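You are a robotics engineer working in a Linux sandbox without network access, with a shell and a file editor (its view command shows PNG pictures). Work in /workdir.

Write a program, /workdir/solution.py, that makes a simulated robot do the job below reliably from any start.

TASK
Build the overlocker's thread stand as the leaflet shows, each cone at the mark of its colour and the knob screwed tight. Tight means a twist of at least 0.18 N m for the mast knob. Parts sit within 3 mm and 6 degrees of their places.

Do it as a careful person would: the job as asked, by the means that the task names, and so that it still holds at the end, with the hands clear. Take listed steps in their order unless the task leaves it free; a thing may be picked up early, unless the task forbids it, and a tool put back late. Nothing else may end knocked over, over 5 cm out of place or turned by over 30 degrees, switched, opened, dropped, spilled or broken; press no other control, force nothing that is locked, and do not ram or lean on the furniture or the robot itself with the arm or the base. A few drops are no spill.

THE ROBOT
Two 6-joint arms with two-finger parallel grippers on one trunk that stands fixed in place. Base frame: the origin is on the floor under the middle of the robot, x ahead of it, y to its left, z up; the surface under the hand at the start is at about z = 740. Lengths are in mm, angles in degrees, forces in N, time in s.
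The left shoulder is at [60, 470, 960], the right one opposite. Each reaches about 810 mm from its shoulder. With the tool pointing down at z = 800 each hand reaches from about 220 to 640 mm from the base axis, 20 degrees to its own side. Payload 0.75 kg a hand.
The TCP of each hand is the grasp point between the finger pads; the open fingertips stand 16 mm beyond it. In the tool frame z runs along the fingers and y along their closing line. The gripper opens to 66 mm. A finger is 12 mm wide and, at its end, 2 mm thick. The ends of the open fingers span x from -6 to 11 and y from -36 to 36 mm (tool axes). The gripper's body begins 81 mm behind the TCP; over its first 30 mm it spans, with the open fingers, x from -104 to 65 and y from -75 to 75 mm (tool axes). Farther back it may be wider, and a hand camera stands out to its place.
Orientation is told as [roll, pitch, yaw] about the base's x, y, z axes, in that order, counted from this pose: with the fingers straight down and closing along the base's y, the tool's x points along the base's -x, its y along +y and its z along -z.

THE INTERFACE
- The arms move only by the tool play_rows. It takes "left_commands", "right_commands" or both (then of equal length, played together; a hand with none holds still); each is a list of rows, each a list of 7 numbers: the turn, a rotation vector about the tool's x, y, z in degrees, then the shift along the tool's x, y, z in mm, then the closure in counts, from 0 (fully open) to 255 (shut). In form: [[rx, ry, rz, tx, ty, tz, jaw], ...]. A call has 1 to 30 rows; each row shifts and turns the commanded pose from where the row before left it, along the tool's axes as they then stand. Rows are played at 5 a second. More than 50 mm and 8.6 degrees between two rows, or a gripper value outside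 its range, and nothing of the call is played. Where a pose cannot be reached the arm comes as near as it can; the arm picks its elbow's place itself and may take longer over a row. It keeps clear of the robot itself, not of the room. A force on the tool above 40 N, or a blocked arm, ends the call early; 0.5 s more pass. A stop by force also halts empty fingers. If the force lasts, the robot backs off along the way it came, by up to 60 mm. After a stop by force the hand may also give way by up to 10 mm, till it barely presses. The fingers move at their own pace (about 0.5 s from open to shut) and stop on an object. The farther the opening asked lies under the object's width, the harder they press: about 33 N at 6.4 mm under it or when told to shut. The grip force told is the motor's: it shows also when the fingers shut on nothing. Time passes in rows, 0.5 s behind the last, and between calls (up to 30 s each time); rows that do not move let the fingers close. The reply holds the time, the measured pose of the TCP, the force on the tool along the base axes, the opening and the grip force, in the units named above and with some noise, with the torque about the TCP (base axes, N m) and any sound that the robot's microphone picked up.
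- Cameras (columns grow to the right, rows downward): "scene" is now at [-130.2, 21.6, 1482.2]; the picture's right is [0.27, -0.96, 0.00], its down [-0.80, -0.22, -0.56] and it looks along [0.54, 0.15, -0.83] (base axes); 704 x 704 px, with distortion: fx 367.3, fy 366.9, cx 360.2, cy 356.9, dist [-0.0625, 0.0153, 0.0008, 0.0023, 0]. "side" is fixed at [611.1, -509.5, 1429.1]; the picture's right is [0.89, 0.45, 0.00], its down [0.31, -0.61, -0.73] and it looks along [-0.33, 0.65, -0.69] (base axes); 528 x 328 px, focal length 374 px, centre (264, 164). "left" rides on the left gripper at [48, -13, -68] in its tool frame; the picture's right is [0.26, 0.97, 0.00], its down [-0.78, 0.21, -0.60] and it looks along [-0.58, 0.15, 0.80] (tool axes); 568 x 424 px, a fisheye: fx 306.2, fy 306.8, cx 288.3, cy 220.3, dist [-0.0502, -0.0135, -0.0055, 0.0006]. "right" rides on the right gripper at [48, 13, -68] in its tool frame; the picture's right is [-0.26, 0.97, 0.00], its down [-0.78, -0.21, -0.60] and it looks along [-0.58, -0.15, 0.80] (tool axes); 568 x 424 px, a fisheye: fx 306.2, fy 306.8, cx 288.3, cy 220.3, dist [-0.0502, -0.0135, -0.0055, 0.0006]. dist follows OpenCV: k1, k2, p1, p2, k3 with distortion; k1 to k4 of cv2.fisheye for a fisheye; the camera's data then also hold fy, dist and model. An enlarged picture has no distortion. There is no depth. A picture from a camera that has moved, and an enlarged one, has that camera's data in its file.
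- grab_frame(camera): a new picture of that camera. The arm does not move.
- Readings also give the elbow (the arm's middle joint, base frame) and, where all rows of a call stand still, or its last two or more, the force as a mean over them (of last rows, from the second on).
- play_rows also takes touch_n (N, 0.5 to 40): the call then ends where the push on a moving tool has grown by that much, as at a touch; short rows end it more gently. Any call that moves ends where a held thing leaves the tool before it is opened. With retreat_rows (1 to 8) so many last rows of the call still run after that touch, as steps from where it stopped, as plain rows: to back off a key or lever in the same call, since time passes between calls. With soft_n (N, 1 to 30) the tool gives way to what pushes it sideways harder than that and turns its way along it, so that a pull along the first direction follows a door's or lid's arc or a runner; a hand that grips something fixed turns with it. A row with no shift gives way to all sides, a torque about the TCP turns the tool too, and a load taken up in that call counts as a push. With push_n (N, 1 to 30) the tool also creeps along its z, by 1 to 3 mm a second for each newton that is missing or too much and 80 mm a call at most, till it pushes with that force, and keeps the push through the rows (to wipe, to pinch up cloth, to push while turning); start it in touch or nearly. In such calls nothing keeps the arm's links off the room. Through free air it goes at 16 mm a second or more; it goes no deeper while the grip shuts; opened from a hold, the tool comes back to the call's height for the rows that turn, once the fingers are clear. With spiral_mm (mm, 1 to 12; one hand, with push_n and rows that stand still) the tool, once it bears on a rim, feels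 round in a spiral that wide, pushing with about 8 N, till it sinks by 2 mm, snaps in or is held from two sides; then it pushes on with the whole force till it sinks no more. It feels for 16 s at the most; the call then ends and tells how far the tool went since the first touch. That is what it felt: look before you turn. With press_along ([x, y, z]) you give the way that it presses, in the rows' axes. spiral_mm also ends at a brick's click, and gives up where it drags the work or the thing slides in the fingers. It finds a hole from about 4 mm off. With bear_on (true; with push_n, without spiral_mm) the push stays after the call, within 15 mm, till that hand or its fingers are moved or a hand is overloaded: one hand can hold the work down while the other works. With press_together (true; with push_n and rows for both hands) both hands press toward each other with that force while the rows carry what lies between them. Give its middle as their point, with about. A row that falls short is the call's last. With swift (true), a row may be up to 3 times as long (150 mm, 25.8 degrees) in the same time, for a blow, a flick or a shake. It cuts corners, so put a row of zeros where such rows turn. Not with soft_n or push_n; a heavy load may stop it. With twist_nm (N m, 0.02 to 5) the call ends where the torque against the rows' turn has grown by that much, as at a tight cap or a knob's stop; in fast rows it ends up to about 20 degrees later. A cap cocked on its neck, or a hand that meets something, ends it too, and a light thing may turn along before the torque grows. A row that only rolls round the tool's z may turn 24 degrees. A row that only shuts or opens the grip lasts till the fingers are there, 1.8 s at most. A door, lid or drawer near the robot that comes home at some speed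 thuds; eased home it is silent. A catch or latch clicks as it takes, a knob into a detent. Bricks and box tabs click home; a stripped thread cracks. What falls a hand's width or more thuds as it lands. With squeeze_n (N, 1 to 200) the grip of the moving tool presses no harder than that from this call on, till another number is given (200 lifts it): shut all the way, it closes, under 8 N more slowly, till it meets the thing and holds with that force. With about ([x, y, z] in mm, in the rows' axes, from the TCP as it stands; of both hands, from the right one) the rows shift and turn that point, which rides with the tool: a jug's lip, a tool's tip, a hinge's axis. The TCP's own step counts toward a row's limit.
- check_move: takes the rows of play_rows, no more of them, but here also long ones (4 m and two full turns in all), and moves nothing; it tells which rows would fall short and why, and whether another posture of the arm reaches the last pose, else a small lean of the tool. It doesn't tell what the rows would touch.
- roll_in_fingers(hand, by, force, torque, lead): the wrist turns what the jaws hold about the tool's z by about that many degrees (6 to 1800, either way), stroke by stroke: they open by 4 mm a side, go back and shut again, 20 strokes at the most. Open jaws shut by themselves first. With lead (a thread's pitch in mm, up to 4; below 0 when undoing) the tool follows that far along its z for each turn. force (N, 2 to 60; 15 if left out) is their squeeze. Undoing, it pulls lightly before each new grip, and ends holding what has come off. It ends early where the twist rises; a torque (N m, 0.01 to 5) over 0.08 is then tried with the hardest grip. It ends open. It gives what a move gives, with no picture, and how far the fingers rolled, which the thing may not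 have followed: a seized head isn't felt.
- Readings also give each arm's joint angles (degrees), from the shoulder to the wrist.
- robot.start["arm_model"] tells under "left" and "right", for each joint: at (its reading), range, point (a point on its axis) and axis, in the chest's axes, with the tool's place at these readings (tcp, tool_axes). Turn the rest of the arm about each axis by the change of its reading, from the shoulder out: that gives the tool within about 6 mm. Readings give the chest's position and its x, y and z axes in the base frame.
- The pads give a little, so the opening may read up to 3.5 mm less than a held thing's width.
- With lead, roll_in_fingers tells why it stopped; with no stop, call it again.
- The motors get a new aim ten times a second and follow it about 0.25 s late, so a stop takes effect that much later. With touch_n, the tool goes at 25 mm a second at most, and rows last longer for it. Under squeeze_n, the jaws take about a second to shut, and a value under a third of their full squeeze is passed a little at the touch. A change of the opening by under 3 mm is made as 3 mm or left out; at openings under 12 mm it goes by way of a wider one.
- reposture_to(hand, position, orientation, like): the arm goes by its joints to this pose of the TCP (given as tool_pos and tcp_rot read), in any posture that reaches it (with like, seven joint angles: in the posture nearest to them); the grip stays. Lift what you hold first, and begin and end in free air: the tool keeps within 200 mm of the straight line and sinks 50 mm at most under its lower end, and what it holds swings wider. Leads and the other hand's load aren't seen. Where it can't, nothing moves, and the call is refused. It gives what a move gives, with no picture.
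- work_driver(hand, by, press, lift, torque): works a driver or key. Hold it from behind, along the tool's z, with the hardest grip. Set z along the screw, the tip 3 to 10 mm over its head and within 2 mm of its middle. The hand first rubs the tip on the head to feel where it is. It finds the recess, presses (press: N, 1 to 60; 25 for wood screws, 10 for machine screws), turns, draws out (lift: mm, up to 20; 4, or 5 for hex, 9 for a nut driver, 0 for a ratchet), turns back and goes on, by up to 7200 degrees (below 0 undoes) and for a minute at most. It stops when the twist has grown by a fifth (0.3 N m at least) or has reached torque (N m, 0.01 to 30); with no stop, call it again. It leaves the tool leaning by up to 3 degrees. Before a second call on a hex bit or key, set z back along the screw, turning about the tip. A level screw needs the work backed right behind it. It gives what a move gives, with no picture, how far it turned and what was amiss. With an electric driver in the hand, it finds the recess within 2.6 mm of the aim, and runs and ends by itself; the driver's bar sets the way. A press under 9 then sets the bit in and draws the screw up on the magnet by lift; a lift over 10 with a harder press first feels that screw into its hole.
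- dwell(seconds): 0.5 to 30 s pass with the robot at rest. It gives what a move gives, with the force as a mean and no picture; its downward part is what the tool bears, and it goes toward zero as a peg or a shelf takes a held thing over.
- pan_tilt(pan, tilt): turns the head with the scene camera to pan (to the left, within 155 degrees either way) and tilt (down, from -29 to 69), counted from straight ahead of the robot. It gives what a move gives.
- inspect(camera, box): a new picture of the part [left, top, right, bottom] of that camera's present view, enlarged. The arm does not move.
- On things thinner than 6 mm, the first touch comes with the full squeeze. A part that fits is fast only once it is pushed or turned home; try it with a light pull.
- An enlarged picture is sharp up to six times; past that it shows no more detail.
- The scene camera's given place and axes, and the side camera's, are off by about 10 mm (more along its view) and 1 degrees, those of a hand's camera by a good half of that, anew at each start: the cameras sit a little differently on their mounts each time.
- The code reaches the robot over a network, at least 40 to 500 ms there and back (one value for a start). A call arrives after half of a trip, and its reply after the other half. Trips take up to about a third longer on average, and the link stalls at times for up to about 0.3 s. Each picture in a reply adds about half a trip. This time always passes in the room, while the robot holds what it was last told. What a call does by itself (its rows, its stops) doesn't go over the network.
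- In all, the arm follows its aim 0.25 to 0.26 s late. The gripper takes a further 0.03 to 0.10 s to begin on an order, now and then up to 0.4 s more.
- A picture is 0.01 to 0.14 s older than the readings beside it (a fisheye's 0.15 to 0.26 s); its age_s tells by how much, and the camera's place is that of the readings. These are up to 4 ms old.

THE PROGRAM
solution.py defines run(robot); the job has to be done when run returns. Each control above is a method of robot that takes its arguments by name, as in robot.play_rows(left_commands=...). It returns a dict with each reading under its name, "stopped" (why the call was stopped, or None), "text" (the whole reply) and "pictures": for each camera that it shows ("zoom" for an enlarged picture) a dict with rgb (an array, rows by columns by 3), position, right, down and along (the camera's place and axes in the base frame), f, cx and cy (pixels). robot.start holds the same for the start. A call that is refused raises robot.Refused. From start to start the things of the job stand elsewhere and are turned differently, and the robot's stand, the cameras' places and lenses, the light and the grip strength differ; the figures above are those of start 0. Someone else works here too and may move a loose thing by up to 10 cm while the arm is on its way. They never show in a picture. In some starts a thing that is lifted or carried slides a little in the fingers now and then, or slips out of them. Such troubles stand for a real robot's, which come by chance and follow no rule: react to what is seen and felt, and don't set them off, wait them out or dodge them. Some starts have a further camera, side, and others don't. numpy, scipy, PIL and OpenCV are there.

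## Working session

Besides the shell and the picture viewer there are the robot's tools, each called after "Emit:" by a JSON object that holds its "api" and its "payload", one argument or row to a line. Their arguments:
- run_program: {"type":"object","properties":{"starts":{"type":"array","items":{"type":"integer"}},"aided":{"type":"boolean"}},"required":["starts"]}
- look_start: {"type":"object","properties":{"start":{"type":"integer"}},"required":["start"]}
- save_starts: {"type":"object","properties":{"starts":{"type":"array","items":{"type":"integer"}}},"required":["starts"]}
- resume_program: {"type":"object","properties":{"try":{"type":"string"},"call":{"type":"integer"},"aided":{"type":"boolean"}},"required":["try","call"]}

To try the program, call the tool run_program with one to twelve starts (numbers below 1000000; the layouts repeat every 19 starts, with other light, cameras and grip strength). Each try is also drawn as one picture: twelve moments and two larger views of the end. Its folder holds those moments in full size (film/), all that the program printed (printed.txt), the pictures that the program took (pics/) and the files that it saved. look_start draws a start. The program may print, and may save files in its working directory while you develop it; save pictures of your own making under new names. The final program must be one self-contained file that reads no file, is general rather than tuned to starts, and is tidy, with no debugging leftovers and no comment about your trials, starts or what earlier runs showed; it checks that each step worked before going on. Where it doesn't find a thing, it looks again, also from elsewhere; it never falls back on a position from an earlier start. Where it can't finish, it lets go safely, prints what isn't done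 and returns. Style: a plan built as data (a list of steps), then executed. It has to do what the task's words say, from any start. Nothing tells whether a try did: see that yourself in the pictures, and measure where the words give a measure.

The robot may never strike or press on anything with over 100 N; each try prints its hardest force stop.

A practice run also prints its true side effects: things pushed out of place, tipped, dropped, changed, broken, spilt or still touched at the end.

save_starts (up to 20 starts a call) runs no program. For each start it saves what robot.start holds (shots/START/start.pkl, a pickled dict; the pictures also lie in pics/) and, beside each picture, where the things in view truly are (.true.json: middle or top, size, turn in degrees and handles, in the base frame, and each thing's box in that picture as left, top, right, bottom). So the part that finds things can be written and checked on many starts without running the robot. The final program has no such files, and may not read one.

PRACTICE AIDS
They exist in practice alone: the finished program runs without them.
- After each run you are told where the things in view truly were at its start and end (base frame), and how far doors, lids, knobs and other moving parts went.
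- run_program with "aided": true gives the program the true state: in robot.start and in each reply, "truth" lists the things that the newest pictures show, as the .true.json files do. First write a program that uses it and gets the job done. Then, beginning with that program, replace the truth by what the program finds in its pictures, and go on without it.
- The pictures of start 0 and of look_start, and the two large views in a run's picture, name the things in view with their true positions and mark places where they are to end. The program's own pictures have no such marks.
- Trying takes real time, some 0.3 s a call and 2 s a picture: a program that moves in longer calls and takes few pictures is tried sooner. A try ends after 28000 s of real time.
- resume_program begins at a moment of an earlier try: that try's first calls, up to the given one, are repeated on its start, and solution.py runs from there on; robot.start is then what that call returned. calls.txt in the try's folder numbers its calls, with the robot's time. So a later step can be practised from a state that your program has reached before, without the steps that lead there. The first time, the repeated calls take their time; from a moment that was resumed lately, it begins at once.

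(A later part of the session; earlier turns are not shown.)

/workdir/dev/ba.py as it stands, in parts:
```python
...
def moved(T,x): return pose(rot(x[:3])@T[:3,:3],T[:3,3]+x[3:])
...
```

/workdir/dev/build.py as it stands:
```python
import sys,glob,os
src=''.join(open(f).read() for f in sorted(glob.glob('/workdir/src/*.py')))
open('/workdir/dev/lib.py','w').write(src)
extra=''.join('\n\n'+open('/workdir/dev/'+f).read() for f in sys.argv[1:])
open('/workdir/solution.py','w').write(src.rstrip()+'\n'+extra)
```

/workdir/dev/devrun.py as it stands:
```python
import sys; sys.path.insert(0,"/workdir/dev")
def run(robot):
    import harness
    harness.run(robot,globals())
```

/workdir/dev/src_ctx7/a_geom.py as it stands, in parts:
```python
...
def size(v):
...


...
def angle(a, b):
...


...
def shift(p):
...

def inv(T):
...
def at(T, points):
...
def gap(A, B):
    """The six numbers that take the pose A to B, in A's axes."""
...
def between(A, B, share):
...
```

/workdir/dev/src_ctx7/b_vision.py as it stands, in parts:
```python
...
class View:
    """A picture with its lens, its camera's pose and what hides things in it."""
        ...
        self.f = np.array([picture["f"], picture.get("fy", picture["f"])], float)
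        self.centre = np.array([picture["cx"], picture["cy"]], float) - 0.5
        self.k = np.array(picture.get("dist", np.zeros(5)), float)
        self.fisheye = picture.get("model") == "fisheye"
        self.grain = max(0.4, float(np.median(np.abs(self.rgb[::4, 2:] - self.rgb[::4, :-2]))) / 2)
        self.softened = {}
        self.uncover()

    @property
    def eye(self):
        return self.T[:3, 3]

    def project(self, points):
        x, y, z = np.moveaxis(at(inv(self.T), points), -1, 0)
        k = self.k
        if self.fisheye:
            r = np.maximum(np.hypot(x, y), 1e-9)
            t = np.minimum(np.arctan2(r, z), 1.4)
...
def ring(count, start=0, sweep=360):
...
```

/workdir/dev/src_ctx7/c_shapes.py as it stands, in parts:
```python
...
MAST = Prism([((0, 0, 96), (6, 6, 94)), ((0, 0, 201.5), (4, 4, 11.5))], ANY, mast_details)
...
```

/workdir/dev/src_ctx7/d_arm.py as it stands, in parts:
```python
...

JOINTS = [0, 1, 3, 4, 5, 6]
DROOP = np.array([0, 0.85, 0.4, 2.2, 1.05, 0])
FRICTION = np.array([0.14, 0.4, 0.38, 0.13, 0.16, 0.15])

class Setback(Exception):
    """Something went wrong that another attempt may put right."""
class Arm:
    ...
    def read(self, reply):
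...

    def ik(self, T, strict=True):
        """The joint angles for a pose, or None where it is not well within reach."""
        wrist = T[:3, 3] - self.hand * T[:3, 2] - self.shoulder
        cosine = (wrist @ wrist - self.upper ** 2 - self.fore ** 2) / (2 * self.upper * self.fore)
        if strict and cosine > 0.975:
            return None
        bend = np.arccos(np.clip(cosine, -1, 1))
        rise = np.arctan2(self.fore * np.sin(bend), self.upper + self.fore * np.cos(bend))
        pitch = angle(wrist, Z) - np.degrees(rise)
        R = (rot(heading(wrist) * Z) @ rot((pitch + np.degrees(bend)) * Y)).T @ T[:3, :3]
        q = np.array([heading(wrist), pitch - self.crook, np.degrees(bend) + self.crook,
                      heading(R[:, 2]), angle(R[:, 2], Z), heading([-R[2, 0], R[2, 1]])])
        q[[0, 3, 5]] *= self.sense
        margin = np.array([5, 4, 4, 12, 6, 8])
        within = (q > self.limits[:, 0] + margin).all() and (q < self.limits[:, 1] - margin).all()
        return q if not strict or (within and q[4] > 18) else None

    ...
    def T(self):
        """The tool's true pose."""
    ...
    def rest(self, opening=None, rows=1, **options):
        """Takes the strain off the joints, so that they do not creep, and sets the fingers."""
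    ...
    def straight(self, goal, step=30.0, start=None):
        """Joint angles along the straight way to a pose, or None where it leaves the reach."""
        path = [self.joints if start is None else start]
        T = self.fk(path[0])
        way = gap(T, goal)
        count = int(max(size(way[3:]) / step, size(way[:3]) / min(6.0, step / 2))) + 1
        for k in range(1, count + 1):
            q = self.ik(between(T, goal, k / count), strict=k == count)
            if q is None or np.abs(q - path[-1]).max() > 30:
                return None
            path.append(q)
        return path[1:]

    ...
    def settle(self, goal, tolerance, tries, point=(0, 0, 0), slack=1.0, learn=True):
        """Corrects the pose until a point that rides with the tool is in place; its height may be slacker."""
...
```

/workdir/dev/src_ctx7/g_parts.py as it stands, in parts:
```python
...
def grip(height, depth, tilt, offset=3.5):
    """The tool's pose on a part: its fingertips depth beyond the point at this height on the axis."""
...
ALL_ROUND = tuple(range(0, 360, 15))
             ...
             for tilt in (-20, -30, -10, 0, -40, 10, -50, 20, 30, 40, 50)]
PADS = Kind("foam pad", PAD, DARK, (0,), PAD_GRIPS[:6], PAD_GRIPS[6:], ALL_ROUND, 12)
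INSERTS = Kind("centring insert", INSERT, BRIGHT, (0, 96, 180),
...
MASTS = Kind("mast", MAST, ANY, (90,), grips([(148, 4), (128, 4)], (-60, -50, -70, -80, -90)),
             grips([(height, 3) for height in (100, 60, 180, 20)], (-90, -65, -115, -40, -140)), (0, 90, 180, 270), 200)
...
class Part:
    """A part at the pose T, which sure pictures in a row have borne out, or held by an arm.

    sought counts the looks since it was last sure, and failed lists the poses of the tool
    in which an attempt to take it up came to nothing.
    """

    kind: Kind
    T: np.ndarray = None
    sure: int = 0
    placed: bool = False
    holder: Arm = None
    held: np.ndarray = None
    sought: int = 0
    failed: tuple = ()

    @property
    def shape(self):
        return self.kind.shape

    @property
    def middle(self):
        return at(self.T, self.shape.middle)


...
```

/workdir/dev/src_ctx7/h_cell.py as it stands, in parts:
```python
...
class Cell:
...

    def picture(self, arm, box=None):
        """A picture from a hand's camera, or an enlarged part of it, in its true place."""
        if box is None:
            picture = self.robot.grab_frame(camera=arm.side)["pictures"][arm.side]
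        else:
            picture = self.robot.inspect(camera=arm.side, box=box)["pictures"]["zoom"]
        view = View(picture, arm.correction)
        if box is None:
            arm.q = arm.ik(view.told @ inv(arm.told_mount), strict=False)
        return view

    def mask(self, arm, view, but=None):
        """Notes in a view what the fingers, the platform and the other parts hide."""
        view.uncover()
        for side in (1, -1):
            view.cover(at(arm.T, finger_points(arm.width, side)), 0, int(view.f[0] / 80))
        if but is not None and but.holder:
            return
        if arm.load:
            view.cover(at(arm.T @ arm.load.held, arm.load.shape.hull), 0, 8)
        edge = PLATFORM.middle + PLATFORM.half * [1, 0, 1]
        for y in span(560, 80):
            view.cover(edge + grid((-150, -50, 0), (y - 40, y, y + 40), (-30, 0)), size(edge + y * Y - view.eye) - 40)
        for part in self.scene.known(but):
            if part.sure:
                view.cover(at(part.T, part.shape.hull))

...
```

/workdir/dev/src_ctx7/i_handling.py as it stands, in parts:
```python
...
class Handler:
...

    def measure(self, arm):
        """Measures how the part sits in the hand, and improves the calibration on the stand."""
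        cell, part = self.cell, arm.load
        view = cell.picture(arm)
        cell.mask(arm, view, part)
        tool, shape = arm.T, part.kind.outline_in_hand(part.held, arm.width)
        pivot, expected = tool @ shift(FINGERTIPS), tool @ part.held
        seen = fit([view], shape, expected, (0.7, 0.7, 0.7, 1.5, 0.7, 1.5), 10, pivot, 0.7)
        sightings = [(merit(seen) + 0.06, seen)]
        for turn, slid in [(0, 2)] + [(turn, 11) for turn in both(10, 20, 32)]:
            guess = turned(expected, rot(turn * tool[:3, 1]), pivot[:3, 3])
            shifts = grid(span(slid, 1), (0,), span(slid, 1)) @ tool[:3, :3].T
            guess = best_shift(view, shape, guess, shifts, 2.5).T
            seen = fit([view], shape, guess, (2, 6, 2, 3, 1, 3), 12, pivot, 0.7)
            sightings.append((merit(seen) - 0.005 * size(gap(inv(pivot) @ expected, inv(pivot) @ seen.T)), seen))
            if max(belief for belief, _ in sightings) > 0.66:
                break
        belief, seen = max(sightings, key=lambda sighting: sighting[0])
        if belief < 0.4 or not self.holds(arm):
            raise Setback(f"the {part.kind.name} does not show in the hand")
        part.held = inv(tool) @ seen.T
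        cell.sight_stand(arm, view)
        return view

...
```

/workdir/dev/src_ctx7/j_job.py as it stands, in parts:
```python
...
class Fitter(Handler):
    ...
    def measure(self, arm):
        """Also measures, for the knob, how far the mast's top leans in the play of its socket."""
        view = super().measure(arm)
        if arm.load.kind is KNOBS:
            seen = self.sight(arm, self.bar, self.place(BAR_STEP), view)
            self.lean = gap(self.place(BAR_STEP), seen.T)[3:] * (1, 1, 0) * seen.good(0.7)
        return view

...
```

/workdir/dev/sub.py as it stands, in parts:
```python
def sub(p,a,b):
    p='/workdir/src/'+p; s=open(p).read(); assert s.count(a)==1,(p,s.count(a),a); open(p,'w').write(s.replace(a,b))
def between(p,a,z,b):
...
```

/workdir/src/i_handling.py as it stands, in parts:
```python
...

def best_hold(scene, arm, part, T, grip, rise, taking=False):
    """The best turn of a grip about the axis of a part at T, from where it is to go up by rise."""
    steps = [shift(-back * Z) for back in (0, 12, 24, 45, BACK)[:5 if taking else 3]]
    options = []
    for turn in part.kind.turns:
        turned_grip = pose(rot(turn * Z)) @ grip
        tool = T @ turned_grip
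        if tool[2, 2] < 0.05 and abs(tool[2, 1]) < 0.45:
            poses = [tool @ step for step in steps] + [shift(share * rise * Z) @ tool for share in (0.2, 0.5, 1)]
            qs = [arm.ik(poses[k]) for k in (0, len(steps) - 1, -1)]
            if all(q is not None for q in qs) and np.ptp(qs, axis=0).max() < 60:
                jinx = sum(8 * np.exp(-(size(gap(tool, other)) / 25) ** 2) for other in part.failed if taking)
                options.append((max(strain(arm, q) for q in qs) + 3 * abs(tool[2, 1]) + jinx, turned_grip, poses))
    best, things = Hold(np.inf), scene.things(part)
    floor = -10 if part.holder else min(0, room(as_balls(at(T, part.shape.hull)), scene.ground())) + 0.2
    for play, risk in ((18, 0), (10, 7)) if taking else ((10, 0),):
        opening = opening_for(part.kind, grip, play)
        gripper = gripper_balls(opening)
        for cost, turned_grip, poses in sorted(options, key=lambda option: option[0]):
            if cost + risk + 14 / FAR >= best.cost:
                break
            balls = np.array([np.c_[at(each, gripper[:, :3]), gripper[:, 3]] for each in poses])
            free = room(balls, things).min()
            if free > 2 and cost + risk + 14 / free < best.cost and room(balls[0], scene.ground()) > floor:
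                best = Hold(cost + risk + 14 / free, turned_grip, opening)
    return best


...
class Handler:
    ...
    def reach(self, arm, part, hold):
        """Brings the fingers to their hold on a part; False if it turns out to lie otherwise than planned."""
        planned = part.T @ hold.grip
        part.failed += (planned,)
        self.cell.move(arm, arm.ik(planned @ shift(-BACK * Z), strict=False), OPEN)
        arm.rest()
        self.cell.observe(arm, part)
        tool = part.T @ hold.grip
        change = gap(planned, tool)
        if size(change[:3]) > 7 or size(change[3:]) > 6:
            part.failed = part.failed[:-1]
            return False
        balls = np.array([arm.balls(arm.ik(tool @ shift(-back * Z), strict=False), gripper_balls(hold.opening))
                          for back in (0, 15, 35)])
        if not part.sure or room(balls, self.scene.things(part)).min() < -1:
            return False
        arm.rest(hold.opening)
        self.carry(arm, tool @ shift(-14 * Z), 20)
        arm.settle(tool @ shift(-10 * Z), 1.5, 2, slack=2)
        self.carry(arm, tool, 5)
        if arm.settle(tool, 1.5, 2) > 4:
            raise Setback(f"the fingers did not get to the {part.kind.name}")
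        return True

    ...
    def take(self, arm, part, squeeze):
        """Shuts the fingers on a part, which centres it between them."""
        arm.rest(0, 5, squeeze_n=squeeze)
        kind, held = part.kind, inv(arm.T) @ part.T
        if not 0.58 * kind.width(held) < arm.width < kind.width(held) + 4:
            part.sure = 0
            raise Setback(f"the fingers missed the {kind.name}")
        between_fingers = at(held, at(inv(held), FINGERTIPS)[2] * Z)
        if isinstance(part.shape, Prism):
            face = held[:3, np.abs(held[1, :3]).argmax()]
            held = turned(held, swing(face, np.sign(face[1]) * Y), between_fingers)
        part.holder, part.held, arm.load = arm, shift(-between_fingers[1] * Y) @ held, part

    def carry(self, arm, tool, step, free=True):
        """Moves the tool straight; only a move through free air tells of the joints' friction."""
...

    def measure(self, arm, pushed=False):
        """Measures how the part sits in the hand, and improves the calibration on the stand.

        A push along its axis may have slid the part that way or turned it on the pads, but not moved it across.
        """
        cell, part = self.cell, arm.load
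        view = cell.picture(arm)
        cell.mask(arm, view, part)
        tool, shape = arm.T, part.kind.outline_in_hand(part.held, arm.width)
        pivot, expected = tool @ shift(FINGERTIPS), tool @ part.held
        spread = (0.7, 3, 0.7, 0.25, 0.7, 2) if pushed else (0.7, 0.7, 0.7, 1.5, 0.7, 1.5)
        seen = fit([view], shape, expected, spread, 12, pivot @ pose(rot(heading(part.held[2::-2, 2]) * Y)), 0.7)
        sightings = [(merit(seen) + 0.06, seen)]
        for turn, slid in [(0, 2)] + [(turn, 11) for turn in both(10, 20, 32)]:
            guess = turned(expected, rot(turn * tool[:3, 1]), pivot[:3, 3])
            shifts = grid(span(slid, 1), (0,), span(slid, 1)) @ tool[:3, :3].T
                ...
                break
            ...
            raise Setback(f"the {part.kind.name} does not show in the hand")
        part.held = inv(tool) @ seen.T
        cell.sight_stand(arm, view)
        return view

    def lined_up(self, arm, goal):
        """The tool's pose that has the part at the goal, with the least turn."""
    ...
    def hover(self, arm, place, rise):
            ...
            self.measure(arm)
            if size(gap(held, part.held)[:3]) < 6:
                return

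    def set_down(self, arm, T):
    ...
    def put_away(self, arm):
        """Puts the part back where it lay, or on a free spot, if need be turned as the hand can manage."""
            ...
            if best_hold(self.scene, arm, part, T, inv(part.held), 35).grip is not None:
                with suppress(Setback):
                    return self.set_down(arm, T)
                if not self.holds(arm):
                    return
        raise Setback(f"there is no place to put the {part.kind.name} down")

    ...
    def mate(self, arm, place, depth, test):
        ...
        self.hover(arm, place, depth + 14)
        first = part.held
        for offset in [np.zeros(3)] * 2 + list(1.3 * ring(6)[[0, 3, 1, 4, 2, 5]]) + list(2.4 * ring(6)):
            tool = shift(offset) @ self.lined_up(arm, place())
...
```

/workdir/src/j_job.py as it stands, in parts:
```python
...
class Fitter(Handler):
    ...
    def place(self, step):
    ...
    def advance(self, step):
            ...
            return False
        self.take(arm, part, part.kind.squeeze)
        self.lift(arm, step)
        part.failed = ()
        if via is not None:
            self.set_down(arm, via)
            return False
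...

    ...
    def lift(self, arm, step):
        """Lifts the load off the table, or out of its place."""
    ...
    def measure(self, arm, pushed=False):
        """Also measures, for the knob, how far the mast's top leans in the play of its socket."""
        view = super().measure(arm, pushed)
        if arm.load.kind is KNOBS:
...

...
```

```bash
cd /workdir/dev; cp -r ../src src_ctx8; cat > ed1.py <<'EOF'
from sub import *
import re
# reach with a share of the margins
between('d_arm.py','    def ik(self, T, strict=True):','        bend = np.arccos','''    def ik(self, T, care=1.0):
        """The joint angles for a pose, or None where it is not within reach by this share of the usual margins."""
        wrist = T[:3, 3] - self.hand * T[:3, 2] - self.shoulder
        cosine = (wrist @ wrist - self.upper ** 2 - self.fore ** 2) / (2 * self.upper * self.fore)
        if care and cosine > 1 - 0.025 * care:
            return None
''')
between('d_arm.py','        margin = np.array([5, 4, 4, 12, 6, 8])','\n    @property','''        spare = np.minimum(q - self.offsets - self.limits[:, 0], self.limits[:, 1] - q + self.offsets)
        return q if not care or (spare > care * MARGINS).all() and q[4] > 10 + 8 * care else None
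''')
sub('d_arm.py','JOINTS = [0, 1, 3, 4, 5, 6]\n','JOINTS = [0, 1, 3, 4, 5, 6]\nMARGINS = np.array([5, 4, 4, 12, 6, 8])\n')
sub('d_arm.py','strict=k == count','care=0.5 * (k == count)')
for f in ('d_arm.py','h_cell.py','i_handling.py','j_job.py'):
    p='/workdir/src/'+f; s=open(p).read(); open(p,'w').write(s.replace('strict=False','care=0'))
# pictures
between('h_cell.py','    def picture(self, arm, box=None):','    def mask(','''    def picture(self, arm):
        """A picture from a hand's camera, in its true place."""
        view = View(self.robot.grab_frame(camera=arm.side)["pictures"][arm.side], arm.correction)
        arm.q = arm.ik(view.told @ inv(arm.told_mount), care=0)
        return view

''')
# the part in the hand
sub('g_parts.py','''    sought counts the looks since it was last sure, and failed lists the poses of the tool
    in which an attempt to take it up came to nothing.
''','''    held is its pose in the tool's frame, and first what that was when first measured in this grip.
    sought counts the looks since it was last sure, and failed lists the poses of the tool
    in which an attempt to take it up came to nothing.
''')
sub('g_parts.py','    held: np.ndarray = None\n','    held: np.ndarray = None\n    first: np.ndarray = None\n')
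sub('i_handling.py','        part.holder, part.held, arm.load = arm, shift(-between_fingers[1] * Y) @ held, part\n',
 '        part.held, part.first = shift(-between_fingers[1] * Y) @ held, None\n        part.holder, arm.load = arm, part\n')
sub('i_handling.py','def measure(self, arm, pushed=False):','def measure(self, arm):')
sub('i_handling.py','A push along its axis may have slid the part that way or turned it on the pads, but not moved it across.',
 'Once it has been measured, a part is likelier to turn on the pads or slide along its axis than to move across.')
sub('i_handling.py','spread = (0.7, 3, 0.7, 0.25, 0.7, 2) if pushed else (0.7, 0.7, 0.7, 1.5, 0.7, 1.5)',
 'spread = (0.7, 0.7, 0.7, 1.5, 0.7, 1.5) if part.first is None else (0.7, 3, 0.7, 0.25, 0.7, 2)')
sub('i_handling.py','        part.held = inv(tool) @ seen.T\n','        part.held = inv(tool) @ seen.T\n        part.first = part.held if part.first is None else part.first\n')
sub('i_handling.py','''            if size(gap(held, part.held)[:3]) < 6:
                return
''','''            change = gap(held, part.held)
            if size(change[:3]) < 6 and size(change[3:]) < 6:
                return
''')
between('i_handling.py','        first = part.held\n        for offset',None,'''        before = part.held
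        for offset in [np.zeros(3)] * 2 + list(1.3 * ring(6)[[0, 3, 1, 4, 2, 5]]) + list(2.4 * ring(6)):
            if awry(part, before):
                raise Setback(f"the {part.kind.name} has turned in the hand")
            tool = shift(offset) @ self.lined_up(arm, place())
            self.carry(arm, shift((depth + 7) * Z) @ tool, 6)
            self.carry(arm, shift((depth + 4) * Z) @ tool, 6)
            if arm.settle(shift((depth + 3) * Z) @ tool, 0.8, 3, part.held[:3, 3], slack=3) > 4:
                raise Setback(f"the {arm.side} arm is held up")
            self.carry(arm, shift((depth - test) * Z) @ tool, 3, free=False)
            self.measure(arm)
            axis, foot = (inv(place()) @ arm.T @ part.held)[:3, 2:].T
            if foot[2] < depth - test + 3 and size(foot[:2]) < 5 and angle(axis, Z) < 12 and not awry(part, before):
                return
            self.carry(arm, shift((depth + 12 - foot[2]) * Z) @ arm.T, 8, free=False)
            arm.rest()
            self.measure(arm)
        raise Setback(f"the {part.kind.name} does not go in")

''')
sub('i_handling.py','''def best_hold(scene''','''def awry(part, before):
    """Whether a part has turned far in the hand. The mast's foot is out of sight, so its top must not have moved."""
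    across = at(inv(part.first) @ part.held, MAST.height * Z)[:2]
    return size(gap(before, part.held)[:3]) > 12 or part.kind is MASTS and size(across) > 3.5


def best_hold(scene''')
sub('j_job.py','''        self.take(arm, part, part.kind.squeeze)
        self.lift(arm, step)
''','''        self.take(arm, part, part.kind.squeeze)
        if part.kind is MASTS and via is None:
            self.measure(arm)
        self.lift(arm, step)
''')
sub('j_job.py','def measure(self, arm, pushed=False):','def measure(self, arm):')
sub('j_job.py','super().measure(arm, pushed)','super().measure(arm)')
sub('j_job.py','''                self.lift(arm, step)
                self.put_away(arm)
''','''                with suppress(Setback):
                    self.lift(arm, step)
                self.put_away(arm)
''')
sub('g_parts.py','PAD_GRIPS[6:], ALL_ROUND, 12)','PAD_GRIPS[6:], ALL_ROUND, 8)')
EOF
python3 ed1.py; grep -n "height" ../src/c_shapes.py | head -20; grep -n "def gap" -A8 ../src/a_geom.py; grep -n "zoom\|inspect" ../src/*.py; grep -n "class View" -A32 ../src/b_vision.py
```

```text
8:    """A round part. Its profile runs from foot to top as (height, radius, contrast of the face above)."""
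14:        self.height, self.radius = self.levels.max(0)
17:        heights = np.linspace(0, self.height, int(self.height / 9) + 2)
19:        self.skin = np.vstack([self.radius_at(z) * ring(24) + z * Z for z in heights])
20:        self.middle, self.half = self.height / 2 * Z, np.array([self.radius, self.radius, self.height / 2])
27:        return box_distance(np.stack([r - self.radius_at(z), np.abs(z - self.height / 2) - self.height / 2], -1))
43:        for z, facing, (radius, contrast) in zip((0, self.height), (-1, 1), self.bores):
58:        self.height = corners[:, 2].max()
108:FOOT, TURRET = [Lathe(ANY, [(0, r, ANY), (height, r, ANY)], []) for r, height in ((118, 53), (60, 180))]
170:    heights = np.linspace(16, -73, 16)
171:    sections = np.array([np.interp(-heights, -FINGER[:, 0], column) for column in FINGER[:, 1:].T]).T
173:                      for z, (x0, x1, *ys) in zip(heights, sections)])
88:def gap(A, B):
89-    """The six numbers that take the pose A to B, in A's axes."""
90-    D = inv(A) @ B
91-    return np.r_[rotvec(D[:3, :3]), D[:3, 3]]
92-
93-
94-def between(A, B, share):
95-    return A @ nudge(gap(A, B) * share)
96-
6:class View:
7-    """A picture with its lens, its camera's pose and what hides things in it."""
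8-
9-    def __init__(self, picture, correction=np.eye(4)):
10-        self.rgb = cv2.GaussianBlur(np.asarray(picture["rgb"], np.float32), (0, 0), 0.7)
11-        self.height, self.width = self.rgb.shape[:2]
12-        axes = np.array([picture["right"], picture["down"], picture["along"]], float).T
13-        self.told = pose(rot(rotvec(axes)), picture["position"])
14-        self.T = correction @ self.told
15-        self.f = np.array([picture["f"], picture.get("fy", picture["f"])], float)
16-        self.centre = np.array([picture["cx"], picture["cy"]], float) - 0.5
17-        self.k = np.array(picture.get("dist", np.zeros(5)), float)
18-        self.fisheye = picture.get("model") == "fisheye"
19-        self.grain = max(0.4, float(np.median(np.abs(self.rgb[::4, 2:] - self.rgb[::4, :-2]))) / 2)
20-        self.softened = {}
21-        self.uncover()
22-
23-    @property
24-    def eye(self):
25-        return self.T[:3, 3]
26-
27-    def project(self, points):
28-        x, y, z = np.moveaxis(at(inv(self.T), points), -1, 0)
29-        k = self.k
30-        if self.fisheye:
31-            r = np.maximum(np.hypot(x, y), 1e-9)
32-            t = np.minimum(np.arctan2(r, z), 1.4)
33-            gain = t * np.polyval([*k[::-1], 1], t * t) / r
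34-            u, v = x * gain, y * gain
35-        else:
36-            x, y = np.clip([x, y] / np.maximum(z, 1e-3), -4, 4)
37-            r2 = x * x + y * y
38-            gain = 1 + r2 * (k[0] + r2 * (k[1] + r2 * k[4]))
```

```bash
cd /workdir/dev; echo "STOP=99" > opts.py; python3 build.py devrun.py; python3 -c "import lib"; cat rep.py
```

```text
"""short report of runs: python3 rep.py 016"""
import sys,glob,re
from collections import Counter
for d in sorted(glob.glob(f'/workdir/runs/*_start*')):
    if d.split('/')[-1][:3] not in sys.argv[1:] and d.split('/')[-1] not in sys.argv[1:]: continue
    L=open(d+'/notes.txt').read().split('\n'); step=-1; seen={}
    ts=[int(l.split()[0]) for l in L if ' STEP ' in l]; print('==',d.split('/')[-1],*[b-a for a,b in zip(ts,ts[1:])],[l for l in L if ' cpu ' in l])
    for l in L:
        if ' STEP ' in l: step=l.split()[2]
        if re.search(r'PRINT|LOST|DROPPED|DRAG|GAVE|Traceback|Error|TEXT|confirm False|picked False|STOP (?!.*torque grew)',l):
            t,m=l.split(' ',1) if l[0].isdigit() else ('',l)
            if 'LOST' in m: m=' '.join(re.findall(r'\w+:LOST',m))
            if 'STOP' in m: m='STOP '+m.split(': ',1)[-1][:28]
            if 'TEXT' in m: m='BODY' if "robot's body" in m else m[:70]
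            if 'DROPPED' in m: m=' '.join(m.split()[:2])
            if 'thud' in m or 'stopped on its way' in m: continue
            if 'picked' in m: m=m.split(' w ')[0]
            if 'was stopped' in m and 'way' not in m: continue
            seen.setdefault((step,m.replace('PRINT ','')[:80]),[]).append(t)
    print('   '+' | '.join(f"s{s} t{t[0]}{'x%d'%len(t) if len(t)>1 else ''} {m}" for (s,m),t in seen.items()))
```

Emit:
{"api": "run_program", "payload": {
  "starts": [176,177,179,180,181,184],
  "aided": true
}}

```text
start 176: the program ran to its end; ended at 847 s after 558 calls; force stops 0; side effects: none; picture: runs/028_start176/film.png
truly, at the start (base frame, mm): foam pad middle [462.0, -30.0, 753.0], turned -90.0 degrees; centring insert middle [287.0, -200.0, 765.0], turned -38.0 degrees; yellow overlock cone middle [457.0, 416.0, 801.0], turned 76.0 degrees; foam pad middle [463.0, -180.0, 753.0], turned -15.0 degrees; centring insert middle [283.0, -31.0, 769.0], turned 104.0 degrees; green overlock cone middle [361.0, 563.0, 801.0], turned 163.0 degrees; foam pad middle [367.0, -48.0, 753.0], turned 54.0 degrees; centring insert middle [217.0, -10.0, 769.0], turned -90.0 degrees; red overlock cone middle [473.0, 545.0, 801.0], turned -15.0 degrees; foam pad middle [368.0, -180.0, 753.0], turned 76.0 degrees; centring insert middle [250.0, -97.0, 769.0], turned -168.0 degrees; blue overlock cone middle [347.0, 445.0, 801.0], turned -90.0 degrees; square mast middle [302.0, 204.0, 765.0], turned 178.0 degrees; thread guide bar middle [230.0, 205.0, 765.0], turned -90.0 degrees; mast knob middle [285.0, 470.0, 759.0], turned -12.0 degrees; thread stand base middle [407.0, 205.0, 791.0], turned -90.0 degrees
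truly, at the end (base frame, mm): foam pad middle [407.0, 253.0, 767.0], turned 45.0 degrees; centring insert middle [407.0, 82.0, 792.0], turned 111.0 degrees; yellow overlock cone middle [407.0, 328.0, 824.0], turned 16.0 degrees; foam pad middle [407.0, 82.0, 767.0], turned -75.0 degrees; centring insert middle [407.0, 253.0, 792.0], turned 149.0 degrees; green overlock cone middle [408.0, 252.0, 824.0], turned 89.0 degrees; foam pad middle [408.0, 327.0, 767.0], turned 158.0 degrees; centring insert middle [407.0, 328.0, 792.0], turned -119.0 degrees; red overlock cone middle [408.0, 158.0, 824.0], turned -74.0 degrees; foam pad middle [407.0, 157.0, 767.0], turned 138.0 degrees; centring insert middle [408.0, 157.0, 792.0], turned -123.0 degrees; blue overlock cone middle [408.0, 82.0, 824.0], turned -150.0 degrees; square mast middle [407.0, 205.0, 869.0], turned 3.0 degrees; thread guide bar middle [407.0, 205.0, 959.0], turned -93.0 degrees; mast knob middle [407.0, 205.0, 975.0], turned -172.0 degrees; thread stand base middle [407.0, 205.0, 791.0], turned -90.0 degrees

start 177: the program ran to its end; ended at 1116 s after 645 calls; force stops 0; side effects: none; picture: runs/028_start177/film.png
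truly, at the start (base frame, mm): foam pad middle [462.0, 70.0, 753.0], turned -90.0 degrees; centring insert middle [304.0, 141.0, 769.0], turned 14.0 degrees; yellow overlock cone middle [442.0, 545.0, 801.0], turned -90.0 degrees; foam pad middle [510.0, -22.0, 751.0], turned -136.0 degrees; centring insert middle [306.0, 40.0, 769.0], turned 177.0 degrees; green overlock cone middle [400.0, 684.0, 801.0], turned 148.0 degrees; foam pad middle [375.0, 70.0, 753.0], turned -90.0 degrees; centring insert middle [303.0, -64.0, 769.0], turned 56.0 degrees; red overlock cone middle [593.0, 655.0, 764.0], turned 108.0 degrees; foam pad middle [409.0, -28.0, 753.0], turned -157.0 degrees; centring insert middle [217.0, 5.0, 769.0], turned -90.0 degrees; blue overlock cone middle [367.0, 591.0, 801.0], turned 79.0 degrees; square mast middle [302.0, 304.0, 765.0], turned 177.0 degrees; thread guide bar middle [230.0, 305.0, 765.0], turned -90.0 degrees; mast knob middle [279.0, 476.0, 759.0], turned 51.0 degrees; thread stand base middle [407.0, 305.0, 791.0], turned -90.0 degrees
truly, at the end (base frame, mm): foam pad middle [407.0, 353.0, 767.0], turned -31.0 degrees; centring insert middle [407.0, 428.0, 792.0], turned 73.0 degrees; yellow overlock cone middle [408.0, 428.0, 824.0], turned -120.0 degrees; foam pad middle [407.0, 182.0, 767.0], turned -17.0 degrees; centring insert middle [407.0, 257.0, 792.0], turned 176.0 degrees; green overlock cone middle [407.0, 353.0, 824.0], turned 72.0 degrees; foam pad middle [408.0, 428.0, 767.0], turned -77.0 degrees; centring insert middle [407.0, 182.0, 792.0], turned 69.0 degrees; red overlock cone middle [406.0, 257.0, 824.0], turned 134.0 degrees; foam pad middle [407.0, 257.0, 767.0], turned 53.0 degrees; centring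 insert middle [407.0, 353.0, 792.0], turned -150.0 degrees; blue overlock cone middle [407.0, 182.0, 824.0], turned 3.0 degrees; square mast middle [407.0, 305.0, 869.0], turned 2.0 degrees; thread guide bar middle [407.0, 305.0, 959.0], turned -94.0 degrees; mast knob middle [407.0, 305.0, 975.0], turned -102.0 degrees; thread stand base middle [407.0, 305.0, 791.0], turned -90.0 degrees
truly, parts that move: white sample box lid flap turns from 90 (shut) to 0 (open) degrees: 0 at the start, 0 to 0 on the way, 0 at the end; white sample box left lid wing turns from 90 (shut) to 0 (open) degrees: 0 at the start, 0 to 0 on the way, 0 at the end

start 179: the program ran to its end; ended at 917 s after 598 calls; force stops 0; side effects: none; picture: runs/028_start179/film.png
truly, at the start (base frame, mm): foam pad middle [307.0, -148.0, 751.0], turned -81.0 degrees; centring insert middle [308.0, 24.0, 769.0], turned -46.0 degrees; yellow overlock cone middle [476.0, 466.0, 801.0], turned 75.0 degrees; foam pad middle [509.0, -137.0, 753.0], turned 138.0 degrees; centring insert middle [318.0, -70.0, 769.0], turned 119.0 degrees; green overlock cone middle [337.0, 638.0, 801.0], turned 168.0 degrees; foam pad middle [425.0, -39.0, 753.0], turned 180.0 degrees; centring insert middle [358.0, 105.0, 769.0], turned 119.0 degrees; red overlock cone middle [573.0, 732.0, 763.0], turned -15.0 degrees; foam pad middle [406.0, -114.0, 753.0], turned 171.0 degrees; centring insert middle [492.0, 28.0, 769.0], turned -105.0 degrees; blue overlock cone middle [390.0, 548.0, 801.0], turned 67.0 degrees; square mast middle [352.0, 254.0, 765.0], turned 176.0 degrees; thread guide bar middle [280.0, 255.0, 765.0], turned -90.0 degrees; mast knob middle [310.0, 503.0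, 759.0], turned -57.0 degrees; thread stand board middle [392.0, 255.0, 749.0], turned -90.0 degrees
truly, at the end (base frame, mm): foam pad middle [457.0, 303.0, 767.0], turned 120.0 degrees; centring insert middle [457.0, 303.0, 792.0], turned -44.0 degrees; yellow overlock cone middle [456.0, 377.0, 824.0], turned 30.0 degrees; foam pad middle [456.0, 132.0, 767.0], turned 164.0 degrees; centring insert middle [457.0, 207.0, 792.0], turned 120.0 degrees; green overlock cone middle [456.0, 303.0, 824.0], turned 79.0 degrees; foam pad middle [457.0, 378.0, 767.0], turned 14.0 degrees; centring insert middle [458.0, 378.0, 792.0], turned 179.0 degrees; red overlock cone middle [456.0, 208.0, 824.0], turned -59.0 degrees; foam pad middle [457.0, 206.0, 767.0], turned 117.0 degrees; centring insert middle [456.0, 132.0, 792.0], turned -90.0 degrees; blue overlock cone middle [457.0, 132.0, 824.0], turned -10.0 degrees; square mast middle [457.0, 255.0, 869.0], turned 3.0 degrees; thread guide bar middle [457.0, 255.0, 959.0], turned -93.0 degrees; mast knob middle [457.0, 255.0, 975.0], turned 82.0 degrees; thread stand board middle [392.0, 255.0, 749.0], turned -90.0 degrees
truly, parts that move: white sample box left lid wing turns from 90 (shut) to 0 (open) degrees: 0 at the start, 0 to 0 on the way, 0 at the end

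start 180: the program ran to its end; ended at 1152 s after 679 calls; force stops 1, the hardest at 40 N; side effects: none; picture: runs/028_start180/film.png
truly, at the start (base frame, mm): foam pad middle [392.0, -13.0, 753.0], turned -67.0 degrees; centring insert middle [386.0, -223.0, 769.0], turned -84.0 degrees; yellow overlock cone middle [542.0, 395.0, 801.0], turned -90.0 degrees; foam pad middle [507.0, -155.0, 753.0], turned 100.0 degrees; centring insert middle [492.0, -254.0, 765.0], turned 104.0 degrees; green overlock cone middle [510.0, 637.0, 763.0], turned -8.0 degrees; foam pad middle [475.0, -80.0, 753.0], turned -90.0 degrees; centring insert middle [317.0, -60.0, 769.0], turned -90.0 degrees; red overlock cone middle [591.0, 498.0, 801.0], turned 19.0 degrees; foam pad middle [580.0, -249.0, 750.0], turned -12.0 degrees; centring insert middle [376.0, -154.0, 769.0], turned -170.0 degrees; blue overlock cone middle [443.0, 462.0, 801.0], turned 104.0 degrees; square mast middle [402.0, 154.0, 765.0], turned 177.0 degrees; thread guide bar middle [330.0, 155.0, 765.0], turned -90.0 degrees; mast knob middle [395.0, 332.0, 759.0], turned 139.0 degrees; thread stand board middle [442.0, 155.0, 749.0], turned -90.0 degrees
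truly, at the end (base frame, mm): foam pad middle [508.0, 278.0, 767.0], turned -117.0 degrees; centring insert middle [507.0, 107.0, 792.0], turned 20.0 degrees; yellow overlock cone middle [508.0, 278.0, 824.0], turned -75.0 degrees; foam pad middle [507.0, 107.0, 767.0], turned 147.0 degrees; centring insert middle [507.0, 31.0, 792.0], turned -121.0 degrees; green overlock cone middle [509.0, 202.0, 824.0], turned -46.0 degrees; foam pad middle [507.0, 203.0, 767.0], turned 30.0 degrees; centring insert middle [508.0, 278.0, 792.0], turned -60.0 degrees; red overlock cone middle [506.0, 108.0, 824.0], turned -26.0 degrees; foam pad middle [507.0, 31.0, 767.0], turned -53.0 degrees; centring insert middle [508.0, 203.0, 792.0], turned -19.0 degrees; blue overlock cone middle [508.0, 32.0, 824.0], turned -151.0 degrees; square mast middle [507.0, 155.0, 869.0], turned 2.0 degrees; thread guide bar middle [507.0, 155.0, 959.0], turned 88.0 degrees; mast knob middle [507.0, 155.0, 975.0], turned 177.0 degrees

start 181: the program ran to its end; ended at 985 s after 595 calls; force stops 0; side effects: none; picture: runs/028_start181/film.png
truly, at the start (base frame, mm): foam pad middle [505.0, -193.0, 753.0], turned 80.0 degrees; centring insert middle [285.0, -263.0, 769.0], turned -35.0 degrees; yellow overlock cone middle [479.0, 334.0, 801.0], turned 1.0 degrees; foam pad middle [505.0, -271.0, 753.0], turned 86.0 degrees; centring insert middle [292.0, -195.0, 769.0], turned -90.0 degrees; green overlock cone middle [392.0, 452.0, 801.0], turned -150.0 degrees; foam pad middle [387.0, -125.0, 753.0], turned 175.0 degrees; centring insert middle [252.0, -90.0, 769.0], turned -90.0 degrees; red overlock cone middle [588.0, 466.0, 764.0], turned -29.0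 degrees; foam pad middle [407.0, -206.0, 753.0], turned 20.0 degrees; centring insert middle [217.0, -195.0, 769.0], turned -90.0 degrees; blue overlock cone middle [357.0, 365.0, 801.0], turned 87.0 degrees; square mast middle [302.0, 104.0, 765.0], turned 176.0 degrees; thread guide bar middle [230.0, 105.0, 765.0], turned -90.0 degrees; mast knob middle [302.0, 246.0, 759.0], turned 179.0 degrees; thread stand base middle [407.0, 105.0, 791.0], turned -90.0 degrees
truly, at the end (base frame, mm): foam pad middle [407.0, 57.0, 767.0], turned 148.0 degrees; centring insert middle [408.0, -18.0, 792.0], turned 86.0 degrees; yellow overlock cone middle [407.0, 229.0, 824.0], turned 15.0 degrees; foam pad middle [407.0, -19.0, 767.0], turned 146.0 degrees; centring insert middle [408.0, 57.0, 792.0], turned 29.0 degrees; green overlock cone middle [407.0, 153.0, 824.0], turned 118.0 degrees; foam pad middle [408.0, 228.0, 767.0], turned 0.0 degrees; centring insert middle [407.0, 228.0, 792.0], turned 0.0 degrees; red overlock cone middle [409.0, 56.0, 824.0], turned -157.0 degrees; foam pad middle [407.0, 153.0, 767.0], turned -42.0 degrees; centring insert middle [407.0, 153.0, 792.0], turned -45.0 degrees; blue overlock cone middle [408.0, -17.0, 824.0], turned -18.0 degrees; square mast middle [407.0, 105.0, 869.0], turned 3.0 degrees; thread guide bar middle [407.0, 105.0, 959.0], turned -93.0 degrees; mast knob middle [407.0, 105.0, 975.0], turned 129.0 degrees; ribbon reel middle [567.0, -610.0, 749.0], turned -75.0 degrees

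start 184: the program ran to its end; ended at 1236 s after 844 calls; force stops 1, the hardest at 46 N; side effects: none; picture: runs/028_start184/film.png
truly, at the start (base frame, mm): foam pad middle [560.0, 42.0, 751.0], turned -55.0 degrees; centring insert middle [311.0, -77.0, 769.0], turned 135.0 degrees; yellow overlock cone middle [495.0, 520.0, 801.0], turned 98.0 degrees; foam pad middle [539.0, -52.0, 753.0], turned 149.0 degrees; centring insert middle [342.0, 5.0, 769.0], turned -90.0 degrees; green overlock cone middle [375.0, 777.0, 763.0], turned -160.0 degrees; foam pad middle [425.0, 70.0, 753.0], turned -90.0 degrees; centring insert middle [267.0, 90.0, 769.0], turned -90.0 degrees; red overlock cone middle [472.0, 644.0, 801.0], turned 164.0 degrees; foam pad middle [430.0, -87.0, 753.0], turned 94.0 degrees; centring insert middle [267.0, 5.0, 769.0], turned -90.0 degrees; blue overlock cone middle [397.0, 545.0, 801.0], turned -90.0 degrees; square mast middle [352.0, 304.0, 765.0], turned 176.0 degrees; thread guide bar middle [280.0, 305.0, 765.0], turned -90.0 degrees; mast knob middle [306.0, 506.0, 759.0], turned 30.0 degrees; thread stand base middle [457.0, 305.0, 791.0], turned -90.0 degrees
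truly, at the end (base frame, mm): foam pad middle [457.0, 353.0, 767.0], turned 67.0 degrees; centring insert middle [457.0, 182.0, 792.0], turned -150.0 degrees; yellow overlock cone middle [459.0, 428.0, 824.0], turned 118.0 degrees; foam pad middle [458.0, 182.0, 767.0], turned -106.0 degrees; centring insert middle [458.0, 257.0, 792.0], turned -74.0 degrees; green overlock cone middle [456.0, 354.0, 824.0], turned 132.0 degrees; foam pad middle [458.0, 428.0, 767.0], turned 60.0 degrees; centring insert middle [458.0, 428.0, 792.0], turned -47.0 degrees; red overlock cone middle [457.0, 257.0, 824.0], turned 105.0 degrees; foam pad middle [457.0, 257.0, 767.0], turned 154.0 degrees; centring insert middle [457.0, 353.0, 792.0], turned -119.0 degrees; blue overlock cone middle [457.0, 182.0, 824.0], turned -150.0 degrees; square mast middle [457.0, 305.0, 869.0], turned 94.0 degrees; thread guide bar middle [457.0, 305.0, 959.0], turned -92.0 degrees; mast knob middle [457.0, 305.0, 975.0], turned -171.0 degrees; thread stand board middle [392.0, 305.0, 749.0], turned -90.0 degrees
truly, parts that move: white sample box left lid wing turns from 90 (shut) to 0 (open) degrees: 0 at the start, 0 to 0 on the way, 0 at the end
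```

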